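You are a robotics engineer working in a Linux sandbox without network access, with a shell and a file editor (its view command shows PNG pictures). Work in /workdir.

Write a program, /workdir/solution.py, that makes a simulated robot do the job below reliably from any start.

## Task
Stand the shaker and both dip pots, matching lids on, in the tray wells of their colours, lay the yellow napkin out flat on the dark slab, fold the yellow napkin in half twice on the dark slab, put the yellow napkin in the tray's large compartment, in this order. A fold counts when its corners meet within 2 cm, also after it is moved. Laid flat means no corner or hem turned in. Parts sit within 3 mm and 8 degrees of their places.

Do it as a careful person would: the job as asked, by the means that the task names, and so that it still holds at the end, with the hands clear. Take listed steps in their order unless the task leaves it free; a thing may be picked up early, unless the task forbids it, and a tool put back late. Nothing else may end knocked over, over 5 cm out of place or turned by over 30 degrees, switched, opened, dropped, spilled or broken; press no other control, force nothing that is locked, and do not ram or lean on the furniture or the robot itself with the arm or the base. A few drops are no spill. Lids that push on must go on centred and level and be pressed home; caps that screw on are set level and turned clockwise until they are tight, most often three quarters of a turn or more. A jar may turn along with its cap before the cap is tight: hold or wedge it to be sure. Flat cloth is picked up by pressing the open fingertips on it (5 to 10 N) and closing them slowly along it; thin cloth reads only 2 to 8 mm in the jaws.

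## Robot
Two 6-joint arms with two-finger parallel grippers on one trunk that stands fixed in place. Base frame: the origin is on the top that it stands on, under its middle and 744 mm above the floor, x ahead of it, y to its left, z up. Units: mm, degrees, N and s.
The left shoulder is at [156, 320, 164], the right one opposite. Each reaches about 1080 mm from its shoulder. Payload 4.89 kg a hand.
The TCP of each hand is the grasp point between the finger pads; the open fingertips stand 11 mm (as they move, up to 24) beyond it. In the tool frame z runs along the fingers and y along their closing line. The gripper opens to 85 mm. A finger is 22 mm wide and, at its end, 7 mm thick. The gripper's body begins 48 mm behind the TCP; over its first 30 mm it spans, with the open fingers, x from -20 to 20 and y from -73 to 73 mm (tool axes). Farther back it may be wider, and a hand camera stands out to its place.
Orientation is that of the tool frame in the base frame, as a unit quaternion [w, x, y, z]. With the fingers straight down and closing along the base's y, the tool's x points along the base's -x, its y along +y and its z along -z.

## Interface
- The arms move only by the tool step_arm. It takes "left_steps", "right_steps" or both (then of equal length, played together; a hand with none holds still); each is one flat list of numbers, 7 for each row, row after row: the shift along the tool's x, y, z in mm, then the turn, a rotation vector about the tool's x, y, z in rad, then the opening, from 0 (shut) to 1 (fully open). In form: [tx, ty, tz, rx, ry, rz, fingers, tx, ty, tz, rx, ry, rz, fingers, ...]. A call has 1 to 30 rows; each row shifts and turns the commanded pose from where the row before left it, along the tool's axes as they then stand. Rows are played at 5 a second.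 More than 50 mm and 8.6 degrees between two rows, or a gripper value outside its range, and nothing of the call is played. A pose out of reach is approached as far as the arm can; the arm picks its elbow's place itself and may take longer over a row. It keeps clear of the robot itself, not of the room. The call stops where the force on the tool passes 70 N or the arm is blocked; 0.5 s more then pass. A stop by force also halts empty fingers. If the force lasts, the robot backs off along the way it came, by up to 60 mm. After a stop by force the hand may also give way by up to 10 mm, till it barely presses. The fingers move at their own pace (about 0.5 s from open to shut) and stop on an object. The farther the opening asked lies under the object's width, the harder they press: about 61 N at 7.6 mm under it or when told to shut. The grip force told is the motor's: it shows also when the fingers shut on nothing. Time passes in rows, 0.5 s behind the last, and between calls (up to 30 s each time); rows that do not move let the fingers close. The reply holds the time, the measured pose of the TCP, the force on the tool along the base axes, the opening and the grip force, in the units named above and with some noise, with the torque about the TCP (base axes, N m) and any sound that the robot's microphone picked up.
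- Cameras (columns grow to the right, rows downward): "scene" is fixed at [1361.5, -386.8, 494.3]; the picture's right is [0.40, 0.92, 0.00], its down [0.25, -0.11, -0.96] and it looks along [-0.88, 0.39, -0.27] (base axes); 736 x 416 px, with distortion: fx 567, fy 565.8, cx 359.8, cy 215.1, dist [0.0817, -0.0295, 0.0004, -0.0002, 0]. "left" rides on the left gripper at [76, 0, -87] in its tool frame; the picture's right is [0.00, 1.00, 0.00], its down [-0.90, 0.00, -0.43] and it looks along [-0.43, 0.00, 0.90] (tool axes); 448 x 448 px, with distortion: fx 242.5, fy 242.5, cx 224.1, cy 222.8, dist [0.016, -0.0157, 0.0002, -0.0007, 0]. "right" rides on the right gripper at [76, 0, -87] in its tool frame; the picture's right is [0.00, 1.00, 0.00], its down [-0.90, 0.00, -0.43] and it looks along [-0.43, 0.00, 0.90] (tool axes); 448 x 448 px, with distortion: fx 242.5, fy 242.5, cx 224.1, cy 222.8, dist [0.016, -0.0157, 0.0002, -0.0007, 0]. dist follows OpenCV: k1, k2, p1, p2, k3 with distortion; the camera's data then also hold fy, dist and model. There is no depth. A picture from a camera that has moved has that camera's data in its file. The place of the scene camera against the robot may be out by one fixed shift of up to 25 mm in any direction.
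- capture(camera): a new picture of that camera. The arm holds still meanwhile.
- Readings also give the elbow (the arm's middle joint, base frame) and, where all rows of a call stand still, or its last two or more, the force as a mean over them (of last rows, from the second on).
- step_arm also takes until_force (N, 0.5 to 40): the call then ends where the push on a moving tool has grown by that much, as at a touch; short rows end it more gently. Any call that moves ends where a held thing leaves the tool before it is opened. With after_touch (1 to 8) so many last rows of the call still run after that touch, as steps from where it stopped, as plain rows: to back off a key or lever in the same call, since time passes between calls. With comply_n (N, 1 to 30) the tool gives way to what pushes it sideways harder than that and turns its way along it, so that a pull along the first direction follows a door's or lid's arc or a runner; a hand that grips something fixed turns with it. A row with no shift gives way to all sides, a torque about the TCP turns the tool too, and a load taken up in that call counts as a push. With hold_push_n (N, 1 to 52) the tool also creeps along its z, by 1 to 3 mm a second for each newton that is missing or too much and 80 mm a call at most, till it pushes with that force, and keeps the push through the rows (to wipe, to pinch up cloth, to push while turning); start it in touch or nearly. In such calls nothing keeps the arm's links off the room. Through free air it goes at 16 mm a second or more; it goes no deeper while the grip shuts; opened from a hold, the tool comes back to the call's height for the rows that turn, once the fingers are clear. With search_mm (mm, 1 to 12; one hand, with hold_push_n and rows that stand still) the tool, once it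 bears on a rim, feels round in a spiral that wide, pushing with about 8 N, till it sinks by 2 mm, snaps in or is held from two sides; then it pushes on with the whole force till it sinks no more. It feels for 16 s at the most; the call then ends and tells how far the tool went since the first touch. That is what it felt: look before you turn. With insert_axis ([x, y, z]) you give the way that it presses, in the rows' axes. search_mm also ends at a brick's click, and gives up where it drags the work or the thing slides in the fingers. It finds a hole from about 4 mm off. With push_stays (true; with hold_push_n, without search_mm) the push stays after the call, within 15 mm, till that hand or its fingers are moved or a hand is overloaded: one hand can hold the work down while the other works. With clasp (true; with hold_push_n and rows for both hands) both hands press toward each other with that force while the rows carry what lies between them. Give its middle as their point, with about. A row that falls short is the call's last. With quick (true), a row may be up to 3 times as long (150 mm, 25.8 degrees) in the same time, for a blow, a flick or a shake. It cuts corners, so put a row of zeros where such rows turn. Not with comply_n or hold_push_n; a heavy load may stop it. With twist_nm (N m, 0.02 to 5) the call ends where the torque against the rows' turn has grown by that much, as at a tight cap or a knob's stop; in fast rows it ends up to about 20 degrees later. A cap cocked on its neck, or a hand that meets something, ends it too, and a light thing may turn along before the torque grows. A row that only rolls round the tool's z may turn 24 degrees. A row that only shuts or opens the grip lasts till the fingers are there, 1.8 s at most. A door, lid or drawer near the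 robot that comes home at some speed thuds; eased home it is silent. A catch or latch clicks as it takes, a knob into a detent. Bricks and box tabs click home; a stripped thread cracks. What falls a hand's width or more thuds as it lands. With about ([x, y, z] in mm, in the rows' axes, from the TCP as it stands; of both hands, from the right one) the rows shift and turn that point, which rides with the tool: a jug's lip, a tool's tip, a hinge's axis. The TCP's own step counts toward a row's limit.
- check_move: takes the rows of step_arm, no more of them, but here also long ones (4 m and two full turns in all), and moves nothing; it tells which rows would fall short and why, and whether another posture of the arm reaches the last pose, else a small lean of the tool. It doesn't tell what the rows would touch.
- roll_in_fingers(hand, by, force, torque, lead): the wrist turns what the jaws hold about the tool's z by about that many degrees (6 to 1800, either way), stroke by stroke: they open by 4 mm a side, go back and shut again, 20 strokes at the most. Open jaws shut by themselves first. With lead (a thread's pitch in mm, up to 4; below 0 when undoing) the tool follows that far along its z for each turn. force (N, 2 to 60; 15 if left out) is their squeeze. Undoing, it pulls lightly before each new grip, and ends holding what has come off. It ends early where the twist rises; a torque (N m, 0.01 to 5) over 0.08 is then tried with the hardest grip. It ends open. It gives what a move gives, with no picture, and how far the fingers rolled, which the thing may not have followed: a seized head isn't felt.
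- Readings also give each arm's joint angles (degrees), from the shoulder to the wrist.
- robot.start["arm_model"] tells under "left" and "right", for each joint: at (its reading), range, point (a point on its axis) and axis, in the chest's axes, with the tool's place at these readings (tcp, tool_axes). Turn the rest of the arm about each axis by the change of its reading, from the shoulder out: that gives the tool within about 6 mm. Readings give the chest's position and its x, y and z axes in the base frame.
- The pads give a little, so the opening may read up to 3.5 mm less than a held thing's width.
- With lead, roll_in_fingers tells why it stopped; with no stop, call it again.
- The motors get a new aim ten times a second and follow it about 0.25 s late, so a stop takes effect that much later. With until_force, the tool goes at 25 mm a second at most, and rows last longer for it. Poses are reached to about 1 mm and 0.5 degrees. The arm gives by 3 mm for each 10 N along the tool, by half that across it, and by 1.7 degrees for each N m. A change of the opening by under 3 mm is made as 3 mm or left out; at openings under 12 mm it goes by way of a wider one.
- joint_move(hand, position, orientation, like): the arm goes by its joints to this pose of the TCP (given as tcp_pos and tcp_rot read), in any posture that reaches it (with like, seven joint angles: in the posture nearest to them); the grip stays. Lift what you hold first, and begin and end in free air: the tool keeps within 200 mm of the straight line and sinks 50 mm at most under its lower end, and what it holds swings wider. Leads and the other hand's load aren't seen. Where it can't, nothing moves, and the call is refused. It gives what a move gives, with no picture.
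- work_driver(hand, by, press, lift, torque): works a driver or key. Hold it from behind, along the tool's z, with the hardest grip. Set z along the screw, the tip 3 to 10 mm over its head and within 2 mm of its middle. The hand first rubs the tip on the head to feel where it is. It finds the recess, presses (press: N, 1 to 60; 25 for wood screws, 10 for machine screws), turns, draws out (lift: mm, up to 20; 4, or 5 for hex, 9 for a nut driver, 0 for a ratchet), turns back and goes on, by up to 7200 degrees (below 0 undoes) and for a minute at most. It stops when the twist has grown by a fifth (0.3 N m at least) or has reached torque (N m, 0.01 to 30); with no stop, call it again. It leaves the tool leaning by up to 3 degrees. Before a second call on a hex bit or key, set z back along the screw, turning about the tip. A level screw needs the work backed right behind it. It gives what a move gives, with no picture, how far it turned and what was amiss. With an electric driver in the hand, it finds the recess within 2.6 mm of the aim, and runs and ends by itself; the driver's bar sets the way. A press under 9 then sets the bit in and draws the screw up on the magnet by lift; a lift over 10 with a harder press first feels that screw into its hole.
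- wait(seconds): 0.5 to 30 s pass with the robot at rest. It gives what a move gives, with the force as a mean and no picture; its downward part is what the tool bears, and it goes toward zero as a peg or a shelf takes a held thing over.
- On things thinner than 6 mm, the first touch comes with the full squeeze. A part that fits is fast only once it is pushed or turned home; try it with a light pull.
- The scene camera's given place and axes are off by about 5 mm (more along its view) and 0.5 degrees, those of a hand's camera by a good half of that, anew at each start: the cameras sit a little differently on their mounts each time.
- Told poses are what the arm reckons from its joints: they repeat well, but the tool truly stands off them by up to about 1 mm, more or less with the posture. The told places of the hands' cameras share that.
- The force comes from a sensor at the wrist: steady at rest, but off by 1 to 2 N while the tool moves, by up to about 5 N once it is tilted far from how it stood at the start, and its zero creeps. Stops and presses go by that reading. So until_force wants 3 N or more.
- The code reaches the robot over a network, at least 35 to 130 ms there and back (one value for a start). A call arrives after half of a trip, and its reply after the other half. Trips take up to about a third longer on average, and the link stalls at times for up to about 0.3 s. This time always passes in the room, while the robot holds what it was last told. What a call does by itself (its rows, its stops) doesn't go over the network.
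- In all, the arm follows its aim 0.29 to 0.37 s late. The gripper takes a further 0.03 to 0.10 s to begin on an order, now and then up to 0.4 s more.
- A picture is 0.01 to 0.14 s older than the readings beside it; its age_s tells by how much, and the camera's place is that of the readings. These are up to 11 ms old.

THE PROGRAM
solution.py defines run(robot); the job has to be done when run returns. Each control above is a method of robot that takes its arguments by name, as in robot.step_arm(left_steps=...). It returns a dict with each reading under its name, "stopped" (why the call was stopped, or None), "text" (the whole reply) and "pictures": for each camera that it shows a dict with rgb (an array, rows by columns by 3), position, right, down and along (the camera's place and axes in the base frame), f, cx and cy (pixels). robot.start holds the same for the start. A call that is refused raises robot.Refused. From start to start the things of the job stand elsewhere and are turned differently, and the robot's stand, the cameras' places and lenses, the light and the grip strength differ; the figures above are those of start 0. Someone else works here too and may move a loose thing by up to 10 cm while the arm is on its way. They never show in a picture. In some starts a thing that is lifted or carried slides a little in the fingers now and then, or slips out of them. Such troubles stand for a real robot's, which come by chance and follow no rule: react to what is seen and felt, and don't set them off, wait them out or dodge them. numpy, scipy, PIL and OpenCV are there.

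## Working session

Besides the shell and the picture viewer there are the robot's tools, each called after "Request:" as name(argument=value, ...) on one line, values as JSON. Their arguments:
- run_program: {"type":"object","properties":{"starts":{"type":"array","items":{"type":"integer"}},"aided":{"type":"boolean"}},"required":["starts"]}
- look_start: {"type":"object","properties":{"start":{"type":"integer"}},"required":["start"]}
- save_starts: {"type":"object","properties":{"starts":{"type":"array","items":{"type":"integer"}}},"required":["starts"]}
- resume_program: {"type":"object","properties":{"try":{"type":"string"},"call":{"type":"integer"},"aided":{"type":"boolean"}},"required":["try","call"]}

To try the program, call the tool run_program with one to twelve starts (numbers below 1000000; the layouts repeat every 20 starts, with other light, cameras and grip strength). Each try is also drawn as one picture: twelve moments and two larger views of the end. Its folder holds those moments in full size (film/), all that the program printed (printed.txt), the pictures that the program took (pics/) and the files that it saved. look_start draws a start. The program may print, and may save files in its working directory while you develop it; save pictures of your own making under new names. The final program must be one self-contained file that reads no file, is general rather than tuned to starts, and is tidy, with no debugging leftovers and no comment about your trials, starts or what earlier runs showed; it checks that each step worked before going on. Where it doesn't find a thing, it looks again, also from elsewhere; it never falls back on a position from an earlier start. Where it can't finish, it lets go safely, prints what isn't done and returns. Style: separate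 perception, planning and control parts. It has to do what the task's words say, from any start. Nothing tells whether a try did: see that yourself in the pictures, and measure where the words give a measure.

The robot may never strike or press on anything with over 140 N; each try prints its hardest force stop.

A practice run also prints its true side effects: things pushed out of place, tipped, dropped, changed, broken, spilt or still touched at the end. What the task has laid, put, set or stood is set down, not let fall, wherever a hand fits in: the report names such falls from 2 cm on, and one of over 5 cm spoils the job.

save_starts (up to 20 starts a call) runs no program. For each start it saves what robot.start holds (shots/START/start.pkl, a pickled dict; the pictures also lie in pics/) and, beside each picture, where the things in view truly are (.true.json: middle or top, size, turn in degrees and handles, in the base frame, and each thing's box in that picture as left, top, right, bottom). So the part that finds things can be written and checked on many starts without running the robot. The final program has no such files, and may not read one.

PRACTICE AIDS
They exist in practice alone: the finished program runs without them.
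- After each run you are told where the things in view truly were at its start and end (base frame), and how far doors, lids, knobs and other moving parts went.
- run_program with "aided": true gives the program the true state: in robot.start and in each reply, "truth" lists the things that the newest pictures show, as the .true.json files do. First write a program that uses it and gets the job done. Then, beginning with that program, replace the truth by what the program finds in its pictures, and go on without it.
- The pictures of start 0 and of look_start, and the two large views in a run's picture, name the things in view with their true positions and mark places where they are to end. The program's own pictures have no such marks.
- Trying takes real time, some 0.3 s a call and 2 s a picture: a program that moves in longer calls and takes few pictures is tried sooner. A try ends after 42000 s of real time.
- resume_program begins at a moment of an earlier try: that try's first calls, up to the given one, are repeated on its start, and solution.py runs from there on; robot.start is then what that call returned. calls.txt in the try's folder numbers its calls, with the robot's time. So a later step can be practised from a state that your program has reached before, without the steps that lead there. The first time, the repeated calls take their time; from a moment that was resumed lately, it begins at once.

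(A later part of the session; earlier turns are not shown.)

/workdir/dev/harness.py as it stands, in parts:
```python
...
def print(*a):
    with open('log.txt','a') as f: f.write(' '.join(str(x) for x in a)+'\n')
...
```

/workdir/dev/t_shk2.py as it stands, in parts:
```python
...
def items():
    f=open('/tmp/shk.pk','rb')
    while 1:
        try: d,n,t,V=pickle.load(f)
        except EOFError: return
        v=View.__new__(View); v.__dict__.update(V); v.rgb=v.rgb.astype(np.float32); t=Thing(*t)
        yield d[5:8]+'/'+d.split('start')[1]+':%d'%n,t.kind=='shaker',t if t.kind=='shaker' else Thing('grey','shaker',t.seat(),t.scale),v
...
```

```bash
cd /workdir && ls runs/051_start13003 | head; cat > /tmp/c51.py <<'E'
import numpy as np, itertools
D={13003:[[431.0, 330.0, 5.0], [449.0, 329.0, 5.0], [444.0, 329.0, 14.0], [436.0, 328.0, 4.0]],
13108:[[325.0, 546.0, 3.0], [318.0, 545.0, 3.0], [323.0, 542.0, 5.0], [318.0, 545.0, 2.0]],
13210:[[168.0, 328.0, 4.0], [164.0, 327.0, 3.0], [173.0, 324.0, 9.0], [166.0, 330.0, 9.0]],
13312:[[349.0, 689.0, -1.0], [352.0, 687.0, 6.0], [339.0, 693.0, 3.0], [346.0, 690.0, 6.0]],
13414:[[309.0, 547.0, 6.0], [312.0, 546.0, 8.0], [305.0, 539.0, 8.0], [313.0, 538.0, 10.0]],
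13516:[[110.0, 95.0, 4.0], [111.0, 101.0, 3.0], [104.0, 110.0, 4.0], [112.0, 106.0, 13.0]],
13617:[[339.0, 668.0, 7.0], [340.0, 667.0, 12.0], [330.0, 665.0, 10.0], [337.0, 660.0, 12.0]],
13719:[[380.0, 434.0, -3.0], [382.0, 427.0, 6.0], [387.0, 430.0, -2.0], [384.0, 428.0, -3.0]],
13813:[[372.0, 308.0, 7.0], [369.0, 304.0, 13.0], [374.0, 305.0, 5.0], [372.0, 307.0, 6.0]],
13904:[[301.0, 461.0, 2.0], [300.0, 465.0, 2.0], [313.0, 453.0, 14.0], [305.0, 459.0, 7.0]],
14007:[[227.0, 283.0, 2.0], [221.0, 284.0, 1.0], [230.0, 287.0, 9.0], [214.0, 296.0, 7.0]],
14106:[[436.0, 344.0, -4.0], [439.0, 341.0, 0.0], [446.0, 348.0, -2.0], [446.0, 347.0, 0.0]]}
for s,c in D.items():
    c=np.array(c)
    adj=[np.linalg.norm(c[i]-c[(i+1)%4]) for i in range(4)]
    al=[np.linalg.norm(a-b) for a,b in itertools.combinations(c,2)]
    lv=[np.linalg.norm((a-b)[:2]) for a,b in itertools.combinations(c,2)]
    print(s,'adj',np.round(adj,1),'max all %.1f level %.1f'%(max(al),max(lv)))
E
python3 /tmp/c51.py; python3 dev/raw2.py 051 . 1 0.9 185 4
```

```text
calls.txt
film
film.png
pics
printed.txt
solution.py
13003 adj [18.  10.3 12.8  5.5] max all 18.0 level 18.0
13108 adj [7.1 6.2 6.6 7.1] max all 7.1 level 7.1
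13210 adj [ 4.2 11.2  9.2  5.7] max all 11.2 level 9.5
13312 adj [ 7.9 14.6  8.2  7.7] max all 14.6 level 14.3
13414 adj [ 3.7  9.9  8.3 10.6] max all 10.6 level 9.9
13516 adj [ 6.2 11.4 12.7 14.4] max all 16.2 level 16.2
13617 adj [ 5.2 10.4  8.8  9.6] max all 10.4 level 10.2
13719 adj [11.6  9.9  3.7  7.2] max all 11.6 level 8.1
13813 adj [7.8 9.5 3.  1.4] max all 9.5 level 5.1
13904 adj [ 4.1 21.4 12.2  6.7] max all 21.4 level 17.7
14007 adj [ 6.2 12.4 18.5 19.1] max all 19.1 level 18.4
14106 adj [ 5.8 10.1  2.2 11.2] max all 11.2 level 10.8
```

View /tmp/m.png

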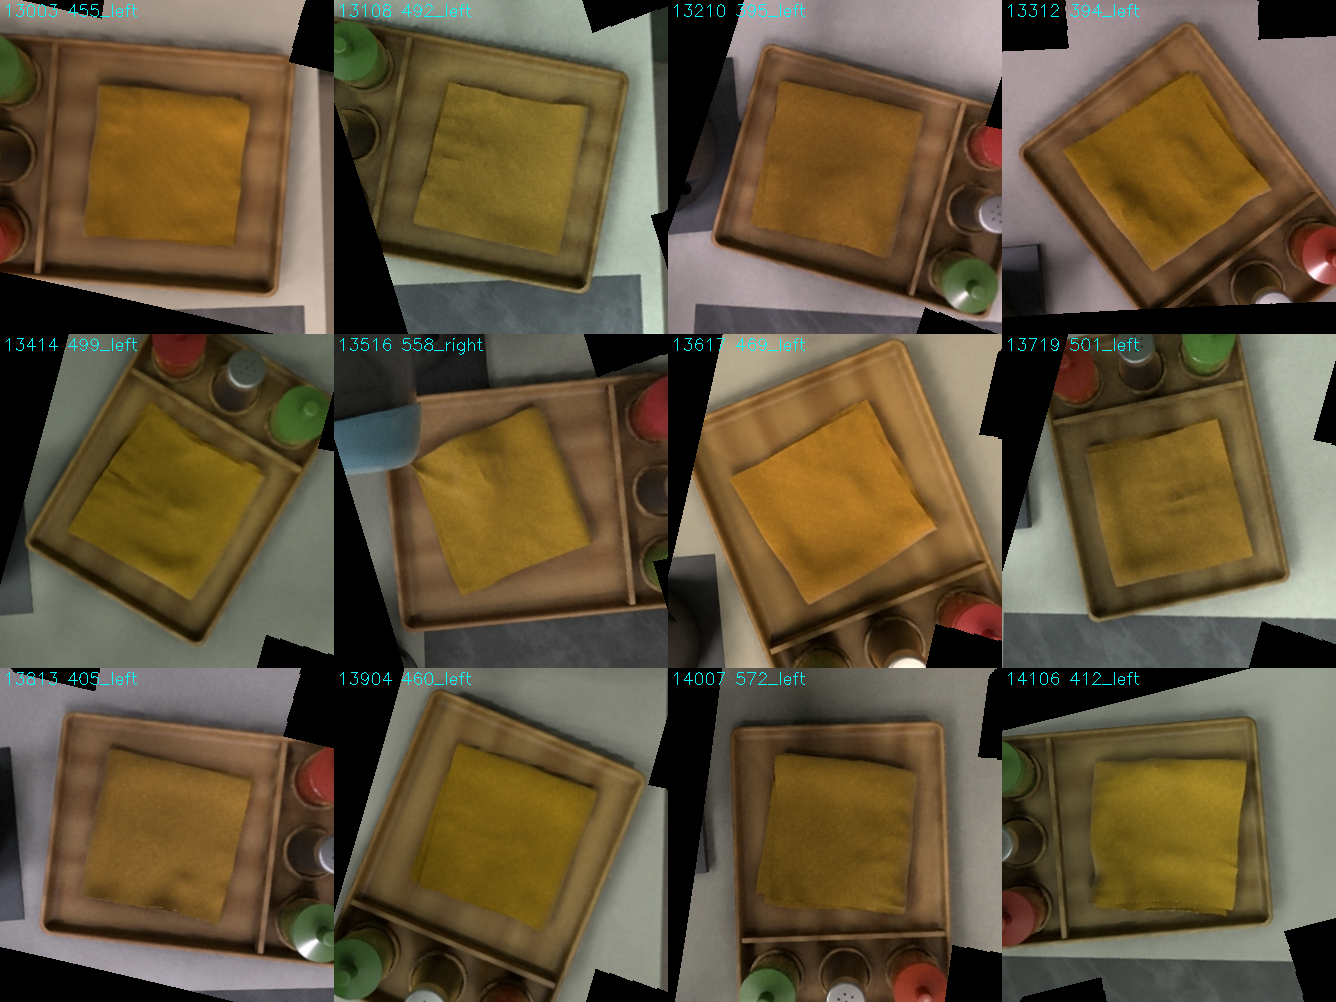

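```bash
cd /workdir && cat src/70_folding.py src/52_draping.py
```

```text
# ======================================================================================
# The job: the napkin
# ======================================================================================

class Folding:
    """Lays the napkin out flat, folds it twice and puts it into the tray."""

    CRUMPLED, FLAT, HALVED, QUARTERED, STOWED = range(5)
    STEPS = ("napkin laid out flat", "napkin folded once", "napkin folded twice", "napkin in the tray")
    MOVES, WAYS = 40, 5

    def __init__(self, eyes):
        self.eyes, self.arms, self.site = eyes, eyes.arms, eyes.site
        self.draping = Draping(eyes.arms)
        self.stage, self.missed, self.dropped = self.CRUMPLED, False, False
        self.side, self.areas = 1.54 * self.site.slab.half, [0.0]  # the areas that it had before it was spread each time
        self.place, self.reach = self.site.slab.centre, 225
        self.creases, self.tip, self.flattenings = [], 0.0, 0

    def run(self):
        """Returns the steps that are not done."""
        for moves_left in range(self.MOVES, -1, -1):
            try:
                napkin = self.inspect()
                if self.stage == self.STOWED or not moves_left:
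                    break
                self.advance(napkin)
            except Trouble as trouble:
                print("Trouble: %s." % trouble)
                self.arms.let_go()
                self.arms.planner.unreached.clear()
        return self.STEPS[self.stage:]

    def inspect(self):
        """Sees how far the napkin has got. A step back is believed only after a second look."""
        if self.stage == self.QUARTERED:
            self.eyes.check_tray()
        for wider in (1.0, 1.2):
            napkin = self.eyes.see_napkin(self.place, wider * self.reach)
            if self.judge(napkin) >= self.stage:
                break
        if self.judge(napkin) > self.stage == self.CRUMPLED:
            self.side = 1.016 * np.sqrt(napkin.area)
        self.stage = self.judge(napkin)
        self.creases = [*self.creases, self.site.slab.yaw][:np.clip(self.stage - self.FLAT, 0, 2)]
        return napkin

    def judge(self, napkin):
        _, _, *sides = napkin.box(0)
        short, long = np.sort(sides) / self.side
        neat = napkin.area > 0.885 * np.prod(sides) and short > 0.46
        if short > 0.9 and (neat if self.stage >= self.FLAT else self.laid_out(napkin)):
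            return self.FLAT
        if self.stage >= self.FLAT and neat and short < 0.55 and long > 0.92:
            return self.HALVED
        still_folded = self.stage >= self.QUARTERED and not self.dropped and napkin.area > 0.18 * self.side ** 2
        if self.stage >= self.HALVED and (neat or still_folded) and long < 0.57:
            return self.STOWED if self.site.tray.compartment.beyond(napkin.outline).max() < 4 else self.QUARTERED
        return self.CRUMPLED

    def laid_out(self, napkin):
        """Whether the napkin lies flat on the slab. The more often it has been laid out, the wider the limits."""
        on_slab = self.site.slab.beyond(napkin.outline).max() < 14 * np.clip(self.flattenings, 1, 3)
        return on_slab and napkin.is_flat(max(self.flattenings / 3, 1))

    def sheets(self, napkin):
        """The napkin's rectangle, for each side by which it can be scooped up next."""
        if self.stage == self.FLAT:
            return [Sheet.of(napkin, self.site.slab.yaw, self.side)]
        if self.stage == self.HALVED:
            return [Sheet.of(napkin, self.creases[0] - 90 * crease, self.side, 1, crease) for crease in (1, -1)]
        return [Sheet.of(napkin, self.creases[0] + 180, self.side, 2, np.sign(wrap(self.creases[0] - self.creases[1])))]

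    def moves(self, napkin):
        """The moves that would bring the napkin on, the best first; None for each that can't be made."""
        planner, slab, compartment = ClothPlanner(self.eyes.planner), self.site.slab, self.site.tray.compartment
        outside = planner.part_at_brink(napkin, self.side)
        if self.stage == self.CRUMPLED:
            if len(self.areas) > 3 and napkin.area < min(1.04 * self.areas[-3], 0.85 * self.side ** 2):
                yield planner.trailing(napkin, self.side, self.tip)
            step, sheets = planner.flattening, [Sheet(*hem) for hem in napkin.hems(slab.yaw, self.side)]
            ready = [outside] if outside.width > 0.75 * self.side else []
        else:
            step, sheets = planner.stowing if self.stage == self.QUARTERED else planner.folding, self.sheets(napkin)
            ready = filter(planner.sticks_out, sheets)
        if not self.missed:
            yield from map(step, ready)
        if outside.width > 0.4 * self.side:
            yield planner.drawing(napkin, napkin.centre - 55 * heading(slab.yaw))
        if self.stage == self.QUARTERED and compartment.beyond(napkin.centre) < 0:
            yield planner.drawing(napkin, compartment.centre)
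        else:
            yield planner.sliding(sheets, step)
        if self.stage == self.CRUMPLED and napkin.area > min(1.04 * max(self.areas), 0.7 * self.side ** 2):
            yield planner.spreading(napkin, self.side)
            if span(napkin.centre, slab.centre) > 45:
                yield planner.drawing(napkin, slab.centre)
        yield planner.trailing(napkin, self.side, self.tip)

    def advance(self, napkin):
        """Makes the next move, by the first way that the arms can go."""
        for _ in range(self.WAYS):
            move = first(self.moves(napkin))
            if move is None:
                break
            try:
                self.missed = not self.draping.run(move, self.note)
            except NoWay:
                continue
            if isinstance(move, Trail):
                self.areas, self.tip = [0.0], self.tip + 90 * self.missed
            elif isinstance(move, Spread):
                self.areas.append(napkin.area)
            return
        raise Trouble("the arms don't reach it")

    def note(self, move):
        """Keeps track of where the napkin lies after a move, which ways its creases face, and where its loosest tip is."""
        self.place = move.lay.centre
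        if isinstance(move, Slide):
            self.creases = [crease + wrap(move.lay.yaw - move.grasp.yaw) for crease in self.creases]
        elif isinstance(move, Turnover):
            self.creases = [*self.creases, self.site.slab.yaw]
        elif isinstance(move, Stow):
            self.creases = [move.lay.yaw + move.grasp.roll + np.sign(move.grasp.lean) * (crease - self.site.slab.yaw) for crease in self.creases]
            self.dropped = bool(self.draping.empty(move))
        else:
            self.creases = []
            self.flattenings += isinstance(move, Flatten)
        self.tip = bearing(-heading(self.creases).sum(-1)) if self.creases else move.lay.yaw + 180
        self.reach = (225, 200, 140)[len(self.creases)]


class Draping:
    """Plays the moves of the cloth."""

    SLIDING_PRESSES, PRESSES = {1: 9.0, 2: 6.0}, (6.0, 8.0, 10.0)
    GENTLE_OPENING, LEAST_WIDTH, LEAST_SQUEEZE = 2.0, 1.0, 4.0

    def __init__(self, arms):
        self.arms = arms

    def run(self, move, done):
        """Plays a whole move, and calls `done` with it once the cloth lies. Returns whether the fingers got hold of it."""
        arms, reach = self.arms, move.stations(move.reaching())
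        hover, *later = move.stations(move.stances())
        arms.travel({hand: pose for hand, (pose, _) in hover.items()}, later)
        arms.move(*reach, step=25)
        held = (self.slide if isinstance(move, Slide) else self.carry)(move)
        if held:
            done(move)
            self.leave(move)
        else:
            self.follow(reach[::-1], 20)
        arms.grip({hand: FULL_OPENING for hand in move.holds})
        return held

    def carry(self, move):
        """Takes the cloth up, lets it come to rest and lays it on its place."""
        if not (self.scoop if move.grasp.lean else self.take)(move):
            return False
        way, laying = move.stations(move.carrying()), move.stations(move.laying())
        if isinstance(move, Drape):
            self.follow(way, 30)
            self.secure(move.holds)
            way = laying[:1] * 4
        self.follow(way + laying, move.PACE)
        return True

    def slide(self, move):
        arms, way, press = self.arms, move.stations(move.carrying()), self.SLIDING_PRESSES[len(move.holds)]
        arms.press(move.holds, press)
        rises = {hand: (arms.aim[hand].pos[2] - pose.pos[2]) * UP for hand, (pose, _) in way[0].items()}
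        self.follow([{hand: shifted(station[hand][0], rises[hand]) for hand in rises} for station in way], move.PACE, hold_push_n=press)
        return True

    def leave(self, move):
        """Lets go of the cloth, pats it down where it was held and lifts the hands."""
        if move.leaving():
            opened, aside = move.stations(move.leaving())
            self.arms.glide(opened, opened, opened)
            self.follow([aside], 10)
        if move.patting():
            self.follow(move.stations(move.patting()), 6, gradual=True)
        self.follow(move.stations(move.rising()), 25, gradual=True)

    def scoop(self, move):
        """Closes the fingers round the cloth that sticks out over the table's edge. Returns whether all hold."""
        risen, closing = move.stations(move.taking())
        try:
            self.follow([risen], 5, until_force=10)
        except Trouble:
            self.arms.planner.site.brink += 3  # a finger has met the table from below
            return False
        self.follow([closing], 5, gradual=True)
        self.arms.grip({hand: 0 for hand in move.holds})
        return not self.empty(move)

    def empty(self, move):
        return [hand for hand in move.holds if self.arms.width(hand) < self.LEAST_WIDTH]

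    def take(self, drape):
        """Pinches the cloth and raises it a little; a hand that comes up empty tries again. Returns whether all hold."""
        arms, empty = self.arms, list(drape.holds)
        *_, ready, low, raised = drape.stations(drape.reaching() + drape.taking())
        for press in self.PRESSES:
            self.pinch(drape.grasp, empty, press)
            if not isinstance(drape, Trail):
                arms.grip({hand: 0 for hand in empty})
            self.follow([raised], 12)
            self.secure(drape.holds)
            empty = self.empty(drape)
            if not empty:
                return True
            arms.grip({hand: drape.grasp.opening for hand in empty})
            arms.glide({**low, **{hand: ready[hand] for hand in empty}}, step=10)
        arms.grip({hand: drape.grasp.opening for hand in drape.holds})
        return False

    def pinch(self, grasp, hands, press):
        """Presses the open fingertips on the cloth and closes them slowly along it, no harder than it takes."""
        arms = self.arms
        arms.press(hands, press)
        self.close(grasp, hands, self.GENTLE_OPENING)
        arms.glide({hand: shifted(arms.aim[hand], (2 + arms.GIVE * press) * UP) for hand in hands})
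        self.secure(hands)

    def close(self, grasp, hands, goal):
        """Closes the fingers step by step, with their tips on one level."""
        arms, start = self.arms, self.arms.opening[hands[0]]

        def closing(aim, opening):
            slide = at_height(grasp.ahead * (opening - start) / grasp.opening * heading(grasp.yaw), 0.7 * (opening < 9))
            return shifted(aim, slide - (tip_reach(opening) - tip_reach(start)) * aim.rot[:, 2]), opening

        openings = np.linspace(start, goal, int((start - goal) / 7) + 2)[1:]
        self.check(arms.play({hand: [closing(arms.aim[hand], opening) for opening in openings] for hand in hands}))

    def secure(self, hands):
        """Shuts those hands fully that don't feel the cloth."""
        loose = {hand: 0 for hand in hands if self.arms.squeeze(hand) < self.LEAST_SQUEEZE}
        if loose:
            self.arms.grip(loose)

    def follow(self, stations, step, **how):
        """Goes through stations, and goes on if a hand falters or the cloth leaves it; any other stop is trouble."""
        for tries_left in (4, 3, 2, 1, 0):
            stopped = self.arms.glide(*stations, step=step, **how)
            if not (stopped == Arms.FELL_SHORT and tries_left or self.check(stopped)):
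                return
            distances = [sum(np.linalg.norm(pose_of(to).pos - self.arms.aim[hand].pos) for hand, to in station.items())
                         for station in stations]
            stations = stations[-max(np.argmin(distances[::-1]), 1):]

    @staticmethod
    def check(stopped):
        """Returns whether a call ended because cloth left a hand; any other stop is trouble."""
        if stopped and "left the tool" not in stopped:
            raise Trouble("a move with the napkin " + stopped)
        return bool(stopped)
```

```bash
cd /workdir && cat src/45_drape.py
```

```text
# ======================================================================================
# Planning: cloth
# ======================================================================================

# Two hands stand `half` to either side of the middle; 0 means one hand. The fingers close along the forward
# heading, `yaw`. The middle is where they meet; open, they stand `ahead` of it. `hang` is the length of cloth
# that hangs under them once it is lifted. A hand with a forward `lean` scoops the cloth up at the table's edge;
# one without comes down on it from above. As it lifts, the hand leans to the left by `roll`.
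Grasp = namedtuple("Grasp", "middle yaw half opening hang ahead lean roll", defaults=(0, 0, 0))
Lay = namedtuple("Lay", "end yaw centre cost")  # where the grasp's middle and the cloth's end up; 0 is the best cost
Hold = namedtuple("Hold", "side turn tilt")  # one hand's side (1 is left), and its orientation against the heading


class Sheet(namedtuple("Sheet", "centre yaw length width folds crease skew", defaults=(0, 0, 0))):
    """The cloth as a rectangle.

    `yaw` points to the side that is to be scooped up next. The last crease lies on that side's left (1) or right (-1).
    The loose corners of the far side lie by `skew` farther to the left.
    """

    @classmethod
    def of(cls, napkin, yaw, side, folds=0, crease=0):
        """The sheet between a napkin's tips, square to the line that halves its right and its left side.

        The near tips may droop, so their places go partly by the cloth's known `side`.
        """
        axis, (far, near) = napkin.ends(yaw)
        near[:, 0] += 0.55 * (side / max(folds, 1) - (near - far)[:, 0])
        right, left = (far + near) / 2
        yaw = axis + bearing(left - right) - 90
        far, near = np.array([far, near]) @ turn(UP, yaw - axis)[:2, :2]
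        centre = (far + near)[:, 0].mean() / 2 * heading(yaw) + near[:, 1].mean() * heading(yaw + 90)
        skew = (far - near)[:, 1] @ (0.5 + 0.4 * np.array([crease, -crease]))
        return cls(centre, yaw, (near - far)[:, 0].mean(), np.ptp(near[:, 1]), folds, crease, skew)

    @property
    def overhang(self):
        """How far the near side is to stick out over the table's edge; the fewer its layers, the sooner it droops."""
        return 28.0 if self.folds else 24.0

    def place(self, back, left):
        """The place so far behind the near side's middle, and to its left."""
        return self.centre + (self.length / 2 - back) * heading(self.yaw) + left * heading(self.yaw + 90)


class Move(namedtuple("Move", "grasp lay leans holds worth", defaults=(None, -np.inf))):
    """One move of the cloth. Its stances are rows of x, y, z, yaw, half, forward lean, opening (0 while holding) and roll."""

    LEANS = ((0, 35), (0, 20), (0, 0))  # the choice of forward leans at the two ends of the laying, the best first
    AWAY = 22, 26  # the step forward and up after letting go
    PACE, SLACK = 12, 1.5  # the step of a row while it is laid, and how far each hand has come in by then
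    low, release = 8, 30  # the height and the opening at which the fingers let go

    def over_grasp(self, ahead, up, opening=0.0, lean=0.0, spread=0.0, roll=0.0):
        middle, yaw, half = self.grasp[:3]
        yaw -= np.sign(self.grasp.lean) * roll
        return [*middle + at_height(ahead * heading(yaw), up), yaw, half and half + spread, lean, opening, roll]

    def over_end(self, ahead, up, opening=0.0, lean=0.0):
        yaw, half = self.grasp.yaw + wrap(self.lay.yaw - self.grasp.yaw), max(self.grasp.half - self.SLACK, 0)
        return [*self.lay.end + at_height(ahead * heading(yaw), up), yaw, half, lean, opening, self.grasp.roll]

    def beyond_brink(self, out, up, opening):
        """The stance with the lower fingertip so far out from the table's edge."""
        lean = self.grasp.lean
        return self.over_grasp(np.sign(lean) * (out - opening / 2 * heading(lean)[0]), up, opening, lean)

    def reaching(self):
        opening, ahead, lean = self.grasp.opening, self.grasp.ahead, self.grasp.lean
        hover = self.over_grasp(ahead + lean / 2, TRAVEL_HEIGHT + 20, opening, spread=15)
        if lean:
            under = 17 - opening * abs(heading(lean)[1])
            return [hover, *(self.beyond_brink(*place, opening) for place in ((50, 30), (45, under), (8, under)))]
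        return [hover, self.over_grasp(ahead, 45, opening), self.over_grasp(ahead, 5, opening)]

    def taking(self):
        if self.grasp.lean:
            return [self.beyond_brink(8, 2, self.grasp.opening), self.beyond_brink(2, 4, 9)]
        return [self.over_grasp(0, 5, spread=-1.5), self.over_grasp(0, 25, spread=-1.5)]

    def leaving(self):
        (ahead, up), lean = self.AWAY, self.leans[1]
        return [self.over_end(0, self.low, self.release, lean), self.over_end(ahead, self.low + up, self.release, lean)]

    def patting(self):
        return []

    def rising(self):
        lean = min(self.leans[1], 0)
        return [self.over_end(20 + 2 * lean, TRAVEL_HEIGHT + 20, self.release, lean)]

    def stances(self):
        begin, end, way = self.phases()
        return np.array([*begin, *way[1:-1], *end])

    def phases(self):
        """The stances of the move's beginning, of its end, and of the way from one to the other."""
        yield [*self.reaching(), *self.taking()]
        yield [*self.laying(), *self.leaving(), *self.patting(), *self.rising()]
        yield [self.taking()[-1], *self.carrying(), self.laying()[0]]

    def cloth_room(self, site):
        return np.inf

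    @staticmethod
    def poses(stances, hold):
        """A hand's poses at stances, whose heights are those of the lowest corner of a fingertip."""
        stances = np.asarray(stances)
        rots = Rotation.from_euler("ZYX", stances[:, [3, 5, 7]] * [1, 1, -1], degrees=True).as_matrix() @ tool_rot(hold.turn, hold.tilt)
        aside = hold.side * stances[:, 4] - 8 * np.sign(hold.turn * hold.tilt)
        raised = 11 * abs(rots[:, 2, 0]) + (7 + stances[:, 6] / 2) * abs(rots[:, 2, 1])
        tips = stances[:, :3] + np.c_[(aside * heading(stances[:, 3] + 90)).T, raised]
        return Pose(tips - tip_reach(stances[:, 6:7]) * rots[..., 2], rots)

    def stations(self, stances):
        """Stances as stations for `Arms.glide`."""
        ways = [map(Pose, *self.poses(stances, hold)) for hold in self.holds.values()]
        return [{hand: (pose, stance[6]) if stance[6] else pose for hand, pose in zip(self.holds, poses)}
                for stance, *poses in zip(stances, *ways)]


class Drape(Move):
    """The cloth is lifted till it hangs, and laid down again in a forward sweep.

    It is lifted by LIFT before it travels, and arrives with its end CRUISE above the table. That end brushes the
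    table for the length BRUSH while the hands sink by DIP, and is drawn on by DRAG while the rest is laid.
    """

    LIFT, CRUISE, BRUSH, DIP, DRAG = 180, 40, 110, 24, 25

    def carrying(self):
        hang, inward = self.grasp.hang, -np.sign(self.grasp.ahead + self.grasp.lean)
        lifted = self.over_grasp(inward * min(self.LIFT, hang) / 2, self.LIFT, spread=-1.5, roll=self.grasp.roll)
        return np.linspace(lifted, self.laying()[0] + (self.CRUISE - 20) * np.eye(8)[2], 9)

    def laying(self):
        hang, (early, late) = self.grasp.hang, self.leans
        run = hang - self.DIP + self.DRAG + self.BRUSH
        return [self.over_end(-run - 10, hang + 20, lean=early), self.over_end(-run, hang + 2, lean=early),
                *np.linspace(self.over_end(self.BRUSH - run, hang - self.DIP, lean=early), self.over_end(-25, 23, lean=late), 3),
                self.over_end(0, self.low, lean=late)]

    def cloth_room(self, site):
        """The room that the hanging cloth leaves to things on its way. From a rolled hand it hangs with a tip down."""
        things = joined(TRUNK, site.obstacles(), None if isinstance(self, Stow) else site.tray_rims())
        stances = np.array([*self.carrying()[2:], *self.laying()])
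        width = max(self.grasp.half + 22, 85) * np.c_[heading(stances[:, 3] + 90).T, np.zeros(len(stances))]
        strips = []
        for share in np.linspace(-1, 1, 9):
            tops, hang = stances[:, :3] + share * width, self.grasp.hang - 1.8 * abs(share * self.grasp.roll)
            strips.append((tops, tops - np.minimum(tops[:, 2:] - self.lay.end[2], hang) * UP, 6))
        return gap(capsules(strips), things).min()


class Spread(Drape):
    LIFT, CRUISE, BRUSH, DIP, DRAG = 80, 60, 60, 30, 0
    LEANS, AWAY, PACE = ((0, -25), (0, 0), (20, 0), (-20, -20)), (30, 2), 20


class Flatten(Spread):
    LEANS, AWAY = ((0, 30), (0, 15), (0, 0), (-20, -10)), (36, 8)


class Trail(Spread):
    LIFT, CRUISE, DRAG = 400, 90, 50


class Stow(Drape):
    LIFT, CRUISE, BRUSH, DIP, DRAG = 230, 100, 80, 24, 12
    LEANS, AWAY = ((0, 20), (20, 20), (0, 0), (0, 35)), (30, 22)
    PEEL = 0.95  # how far the hand moves over the cloth for each mm that it rises
    low = 12

    def carrying(self):
        """It is peeled off the table, so that the raised part stands upright and can't sag to either side of the hand."""
        inward = -np.sign(self.grasp.lean) * self.PEEL
        return [*(self.over_grasp(inward * up, up, roll=self.grasp.roll) for up in (25, self.grasp.hang)), *super().carrying()]

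    def patting(self):
        """The way down onto the loose corners, and back."""
        corners = self._replace(lay=self.lay._replace(end=self.lay.end + 30 * unit(self.lay.end - self.lay.centre)))
        return [corners.over_end(-4, up, 14) for up in (35, 5, 25)]


class TightStow(Stow):
    BRUSH, DIP, DRAG = 50, 24, 10


class Turnover(Move):
    """One end of the cloth is turned over onto the other, like a page."""

    LEANS, AWAY, SLACK = ((0, 40), (0, 25), (0, 10), (-10, 0), (-20, -10), (-30, -25)), (36, 8), 0
    RISE, ROUNDNESS = 0.82, 1.45  # the arc's height, as a share of the page's length; 1 is a triangle and 2 an ellipse

    @property
    def low(self):
        """Steep fingers stay higher, or they would drag the layers under them along as they leave."""
        return 13 - 0.12 * abs(self.leans[1])

    @property
    def release(self):
        """Steep fingers open less, or the hem could fall over backward between them."""
        return 14 + 0.4 * max(self.leans[1], 0)

    @property
    def short(self):
        """How far before the end the fingers let go; the steeper they are, the farther on the hem falls from them."""
        return 4.5 - 0.23 * self.leans[1]

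    def over_end(self, ahead, up, opening=0.0, lean=0.0):
        return super().over_end(ahead - self.short, up, opening, lean)

    def carrying(self):
        angles = np.linspace(0, 180, 13)[1:-1]
        back, up = heading(angles) / np.linalg.norm(heading(angles), self.ROUNDNESS, axis=0)
        start, end = np.array([self.over_grasp(0, 8), self.over_end(0, self.low)])
        arc = (start + end + back[:, None] * (start - end)) / 2
        arc[:, 2] += self.RISE * self.grasp.hang * up
        arc[:, 5] = np.interp(angles, (0, 60, 120, 180), (self.grasp.lean, self.leans[0], *self.leans))
        return arc

    def laying(self):
        return [self.over_end(0, self.low, lean=self.leans[1])]

    def patting(self):
        """The way down onto the hem, which the fingers have bent up, and back."""
        return [self.over_end(self.short + 10, up, 14, min(self.leans[1], 0)) for up in (35, 5, 25)]


class ThickTurnover(Turnover):
    """Two layers bend less sharply under the fingers, so these stay higher, or the page would shove the rest along."""

    @property
    def low(self):
        return 21 - 0.3 * max(self.leans[1], 0)

    @property
    def short(self):
        return 7.5 - 0.5 * self.leans[1]


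class Slide(Move):
    """The fingertips rest on the cloth and draw it over the table."""

    LEANS, PACE = ((0, 0),), 6

    def taking(self):
        return self.reaching()[-1:]

    def carrying(self):
        start, end = np.array(self.taking() + self.laying())
        swing, way = end[3] - start[3], np.linspace(start, end, 7)
        for stance, share in zip(way, np.linspace(0, 1, 7)):
            chord = share * np.sinc(share * swing / 360) / np.sinc(swing / 360) * (end - start)[:3]
            stance[:3] = start[:3] + turn(UP, (share - 1) * swing / 2) @ chord
        return way

    def laying(self):
        return [self.over_end(0, 5, self.grasp.opening)]

    def leaving(self):
        return []

    def rising(self):
        return [self.over_end(0, up, self.grasp.opening) for up in (15, 45, TRAVEL_HEIGHT + 20)]


class ClothPlanner:
    """Chooses where the napkin is gripped and laid, and with which hands in which postures."""

    ENOUGH = 16.0
    HEM_DEPTH, TIP_OPENING = 36.5, 38.0
    SCOOP_LEANS = (55, 40, 30)
    LONE_INSET, LONE_COST = 74.0, 35.0
    HEM_INSET, FOLD_INSETS, TIP_INSET = 22.0, (20.0, 14.0), 60.0
    CORNER_HOLDS = (30, 30, 0), (20, 32, 5), (10, 46, 25), (0, 54, 40)  # the hand's roll, its inset from the corners, the cost

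    def __init__(self, planner):
        self.planner, self.site = planner, planner.site

    def trailing(self, napkin, side, way):
        """The move that pinches up the top layer near the tip that lies some way, so that the napkin falls open."""
        ways = {way: 0.1 * abs(wrap(way - 90)) for way in range(0, 360, 45)}
        hang = np.sqrt(2) * side - self.TIP_INSET
        for place, yaw in napkin.tips(way, self.TIP_INSET):
            grasps = [Grasp(self.site.ground(place), yaw + off, 0, self.TIP_OPENING, hang) for off in (0, 180)]
            trail = self._choose(Trail, grasps, self._lays(side, 0, side / 2, ways, self._near(45)))
            if trail:
                return trail
        return None

    def spreading(self, napkin, side):
        """The move that pinches the napkin up along a stretch of hem that ends in a corner.

        It is laid down so that the other hem from that corner faces the table's front edge.
        """
        edges = [edge for edge in napkin.edges(50) if 0.4 * side < span(edge.start, edge.end) < 1.08 * side and edge.square.any()]
        for edge in sorted(edges, key=lambda edge: -span(edge.start, edge.end) - 200 * edge.square.sum()):
            along = unit(edge.end - edge.start)
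            insets = [np.interp(span(edge.start, edge.end), (200, 280), (32 if square else 13, 48)) for square in edge.square]
            ends = edge.start + insets[0] * along, edge.end - insets[1] * along
            grasp = self._edge_grasp(np.mean(ends, axis=0), bearing(along) - 90, span(*ends) / 2, self.HEM_DEPTH, side)
            ways = {way + off: 0.25 * abs(off) for way in np.array([90, -90])[edge.square] for off in range(-40, 41, 10)}
            spread = self._choose(Spread, [grasp], self._lays(side, side / 2, side / 2 - self.HEM_DEPTH, ways, self._near(45)))
            if spread:
                return spread
        return None

    def flattening(self, sheet):
        """The move that scoops the napkin up by both corners of a hem and lays it out, if it can with the same face up."""
        middle, side = self._on_brink(sheet.centre, sheet.yaw), sheet.length
        ways = {way + off: 0.3 * abs(off) + 0.05 * abs(way - 180) for way in (0, 90, 180, 270) for off in (0, 5, -5)}
        lays = self._lays(side, side, side / 2 - sheet.overhang, ways, self._near(12))
        return first(self._choose(Flatten, self._scoops(middle, face, sheet.width / 2 - self.HEM_INSET, side - sheet.overhang), lays)
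                     for face in (1, -1))

    def folding(self, sheet):
        """The move that turns the side that sticks out over onto the opposite one. At a pinch, one hand folds it again."""
        ahead, options = at_height(heading(sheet.yaw), 0), []
        best = sheet.width / 2 - self.FOLD_INSETS[sheet.folds]
        narrower, lone = (best - 25, 0, 25), (0, sheet.crease * (self.LONE_INSET - sheet.width / 2), self.LONE_COST)
        for half, aside, cost in (best, 0, 0), lone if sheet.folds else narrower:
            hinge = self.site.ground(sheet.place(sheet.length / 2, aside))
            middle, centre = self._on_brink(hinge, sheet.yaw), self.site.ground(sheet.place(0.75 * sheet.length, 0))
            end = 2 * hinge - middle + sheet.skew / (1 + sheet.folds) * np.cross(UP, ahead)
            options += [(grasp, Lay(end, 2 * sheet.yaw - grasp.yaw, centre, cost)) for grasp in self._scoops(middle, -1, half, span(middle, hinge))]
        return self._choose_among(ThickTurnover if sheet.folds else Turnover, options)

    def stowing(self, sheet):
        """The move that takes the folded napkin by its four hems and lays it in the tray.

        It is held close to the loose corners, so that these can't shift, and the hand rolls as the rest swings down.
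        """
        (centre, yaw, _), options = self.site.tray.compartment, []
        for face, (roll, inset, cost) in itertools.product((1, -1), self.CORNER_HOLDS):
            aside, side = sheet.width / 2 - inset, face * sheet.crease
            middle = self._on_brink(sheet.place(0, -sheet.crease * aside), sheet.yaw)
            hang = heading(1.5 * roll) @ [sheet.length - sheet.overhang, sheet.width - inset]
            end = [sheet.length / 2 - sheet.overhang - roll / 6, side * (roll / 5 - aside), 0]
            grasps = [grasp._replace(roll=side * roll) for grasp in self._scoops(middle, face, 0, hang)]
            lays = [Lay(centre + turn(UP, way + off) @ end, way + off - side * roll, centre, cost + 30 - 30 * face + abs(off))
                    for way in yaw + np.arange(0, 360, 90) + side * roll / 7 for off in (0, 8, -8)]
            options += itertools.product(grasps, lays)
        return first(self._choose_among(kind, options) for kind in (Stow, TightStow))

    def part_at_brink(self, napkin, side):
        """The sheet behind the stretch of cloth that lies across the table's front edge; its width may be 0."""
        yaw = self.site.slab.yaw
        place = self._on_brink(napkin.centre, yaw)[:2] + 3 * heading(yaw)
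        right, left = napkin.chord(place, heading(yaw + 90))
        return Sheet(place + (left + right) / 2 * heading(yaw + 90), yaw, side, left - right)

    def sticks_out(self, sheet):
        """Whether a sheet's side sticks out over the table's front edge as far as a scoop needs."""
        slab = self.site.slab
        ends = np.array([sheet.place(sheet.overhang, share * sheet.width) for share in (-0.4, 0.4)])
        return abs((ends - slab.centre[:2]) @ heading(slab.yaw) - self.site.brink).max() < 13

    def sliding(self, sheets, then):
        """The move that slides the cloth till the side of one of some sheets sticks out.

        `then` plans the move to follow, which should have some reach to spare.
        """
        return first(self._choose_among(Slide, [option for sheet in sheets for option in self._slides(sheet, then, spare)])
                     for spare in (14, 0))

    def drawing(self, napkin, goal):
        """The move by which one hand draws the napkin, as it lies, till its middle is on a place."""
        way = goal[:2] - napkin.centre
        place = self.site.ground(napkin.centre + max(napkin.chord(napkin.centre, unit(way))[1] - 55, 0) * unit(way))
        grasp = Grasp(place, bearing(way) + 90, 0, 64, 0)
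        return self._choose(Slide, [grasp], [Lay(place + at_height(way, 0), grasp.yaw, self.site.ground(goal), 0)])

    def _slides(self, sheet, then, spare):
        """The (grasp, lay) pairs that bring a sheet to the table's edge. While it turns, it should trail behind its crease."""
        slab, grasp, ample = self.site.slab, self._press(sheet), sheet._replace(length=sheet.length + spare)
        swing = wrap(slab.yaw - sheet.yaw)
        offset = turn(UP, swing) @ at_height(grasp.middle[:2] - sheet.centre, 0)
        drawn = (grasp.middle - offset - slab.centre) @ slab.axes()[:, 1] + sheet.crease * sheet.length * abs(swing) / 180
        for aside in (-140, -100, -75, -50, -25, 0, 25, 50, 75, 100, 140):
            goal, on_slab = self._at_brink(sheet, drawn + aside), abs(drawn + aside) + sheet.width / 2 < slab.half
            following = abs(swing) < 135 and on_slab and then(self._at_brink(ample, drawn + aside))
            if following and then(goal):
                centre, pushed = at_height(goal.centre, self.site.level), max(-sheet.crease * aside, 0)
                yield grasp, Lay(centre + offset, grasp.yaw + swing, centre, 0.15 * abs(aside) + 0.3 * pushed - following.worth)

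    def _press(self, sheet):
        """Where fingertips rest to slide a sheet: behind its hem, or on its crease, where the layers can't shift."""
        back, crease = sheet.overhang + 22, sheet.crease * (sheet.width / 2 - 8 - 6 * sheet.folds)
        place, yaw, half, opening = ((sheet.place(back, 0), 0, sheet.width / 2 - 30, 10),
                                     (sheet.place(sheet.length / 2, crease), 90 * sheet.crease, sheet.length / 2 - back, 10),
                                     (sheet.place(back + 26, crease), 0, 0, 64))[sheet.folds]
        return Grasp(self.site.ground(place), sheet.yaw + yaw, half, opening, 0)

    def _at_brink(self, sheet, left):
        """A sheet as it lies with its side sticking out, so far to the left of the slab's middle."""
        slab = self.site.slab
        centre = slab.centre + slab.axes() @ [self.site.brink + sheet.overhang - sheet.length / 2, left, 0]
        return sheet._replace(centre=centre[:2], yaw=slab.yaw)

    def _scoops(self, middle, face, half, hang):
        """Grasps at the table's front edge, heading outward (face 1) or inward (-1)."""
        return [Grasp(middle, self.site.slab.yaw + 90 - 90 * face, half, FULL_OPENING, hang, lean=face * lean) for lean in self.SCOOP_LEANS]

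    def _on_brink(self, place, yaw):
        """Where the line from a place along a heading crosses the table's front edge."""
        slab = self.site.slab
        way = (self.site.brink - (place[:2] - slab.centre[:2]) @ heading(slab.yaw)) / heading(yaw - slab.yaw)[0]
        return at_height(place[:2] + way * heading(yaw), self.site.level)

    def _edge_grasp(self, place, yaw, half, depth, length):
        """One finger pins the cloth at a depth from its edge, and the other pushes the edge up to it."""
        opening = depth + 8
        return Grasp(self.site.ground(place - depth * heading(yaw)), yaw, half, opening, length - depth, ahead=opening / 2)

    @staticmethod
    def _near(best):
        """Places round one that lies so far ahead of the slab's middle, with their costs."""
        return {(best + ahead, left): 0.12 * np.hypot(ahead, left) for ahead in (0, 12, 24) for left in (0, 28, -28, 40, -40)}

    def _lays(self, depth, width, lead, ways, places):
        """Lays that leave a cloth of this size on the slab, its middle `lead` behind the hands.

        `ways` and `places` hold headings and places in the slab's frame, with their costs.
        """
        slab, lays = self.site.slab, []
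        corners = np.array(list(itertools.product((-depth / 2, depth / 2), (-width / 2, width / 2), [0])))
        for way, place in itertools.product(ways, places):
            centre, axes = slab.centre + slab.axes() @ at_height(place, 0), turn(UP, slab.yaw + way)
            if slab.beyond(centre + corners @ axes.T).max() < -4:
                lays.append(Lay(centre + lead * axes[:, 0], slab.yaw + way, centre, ways[way] + places[place]))
        return lays

    def _choose(self, kind, grasps, lays):
        return self._choose_among(kind, itertools.product(grasps, lays))

    def _choose_among(self, kind, options):
        """The best move of a kind with one of some (grasp, lay) pairs; None if there is none."""
        moves = [(lay.cost + 0.04 * abs(wrap(lay.yaw - grasp.yaw)) + 6 * rank - 1.5 * abs(grasp.lean), kind(grasp, lay, leans))
                 for (grasp, lay), (rank, leans) in itertools.product(options, enumerate(kind.LEANS))]
        best, most = None, -np.inf
        for cost, move in sorted(moves, key=lambda option: option[0]):
            if most > self.ENOUGH - cost - 6:
                break
            for hands in (HANDS, HANDS[::-1]) if move.grasp.half else zip(HANDS):
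                worths = np.inf
                for phase in move.phases():
                    worths = np.minimum(worths, self._worths(hands, tuple(map(tuple, np.round(phase, 1)))) - cost)
                    if worths.max() <= most:
                        break
                if worths.max() > most and move.cloth_room(self.site) > 0:
                    choice, most = np.unravel_index(worths.argmax(), worths.shape), worths.max()
                    best = move._replace(holds={hand: self._holds(hands, hand)[index] for hand, index in zip(hands, choice)}, worth=most)
        return best

    @staticmethod
    def _holds(hands, hand):
        """The holds that one of some hands, listed from left to right, can choose from."""
        return [Hold(len(hands) - 1 - 2 * hands.index(hand), *way) for way in itertools.product((90, -90), (0, 15, -15, 30, -30))]

    @functools.lru_cache(maxsize=9999)
    def _worths(self, hands, stances):
        """How well hands get through stances, with an axis for each hand's holds; minus infinity where they don't."""
        openings, rooms, links, costs = np.array(stances)[:, 6], [], [], []
        for hand in hands:
            holds = self._holds(hands, hand)
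            postures = arm_joints(hand, stack([Move.poses(stances, hold) for hold in holds]))
            room = self.planner.room(hand, postures, openings, things=joined(self.site.obstacles(), self.site.tray_rims())).min(-1)
            room[(abs(np.diff(postures, axis=1)) > 100).any((1, 2))] = 0
            if len(hands) == 1 and room.max() > 1:
                room[room > 1] = np.minimum(room[room > 1], self.planner.room_from_resting(hand, postures[room > 1]))
            rooms.append(room)
            links.append([arm_shape(hand, row, openings)[1] if free > 1 else None for row, free in zip(postures, room)])
            costs.append([(hold.tilt / 10) ** 2 for hold in holds])
        room = functools.reduce(np.minimum.outer, rooms)
        for a, b in np.argwhere(room > 1) if len(hands) == 2 else ():
            room[a, b] = min(room[a, b], mutual_room(links[0][a], links[1][b]).min(), stand_room(links[1][b], links[0][a]).min())
        return np.where(room > 1, np.minimum(room, self.ENOUGH), -np.inf) - functools.reduce(np.add.outer, np.array(costs))
```

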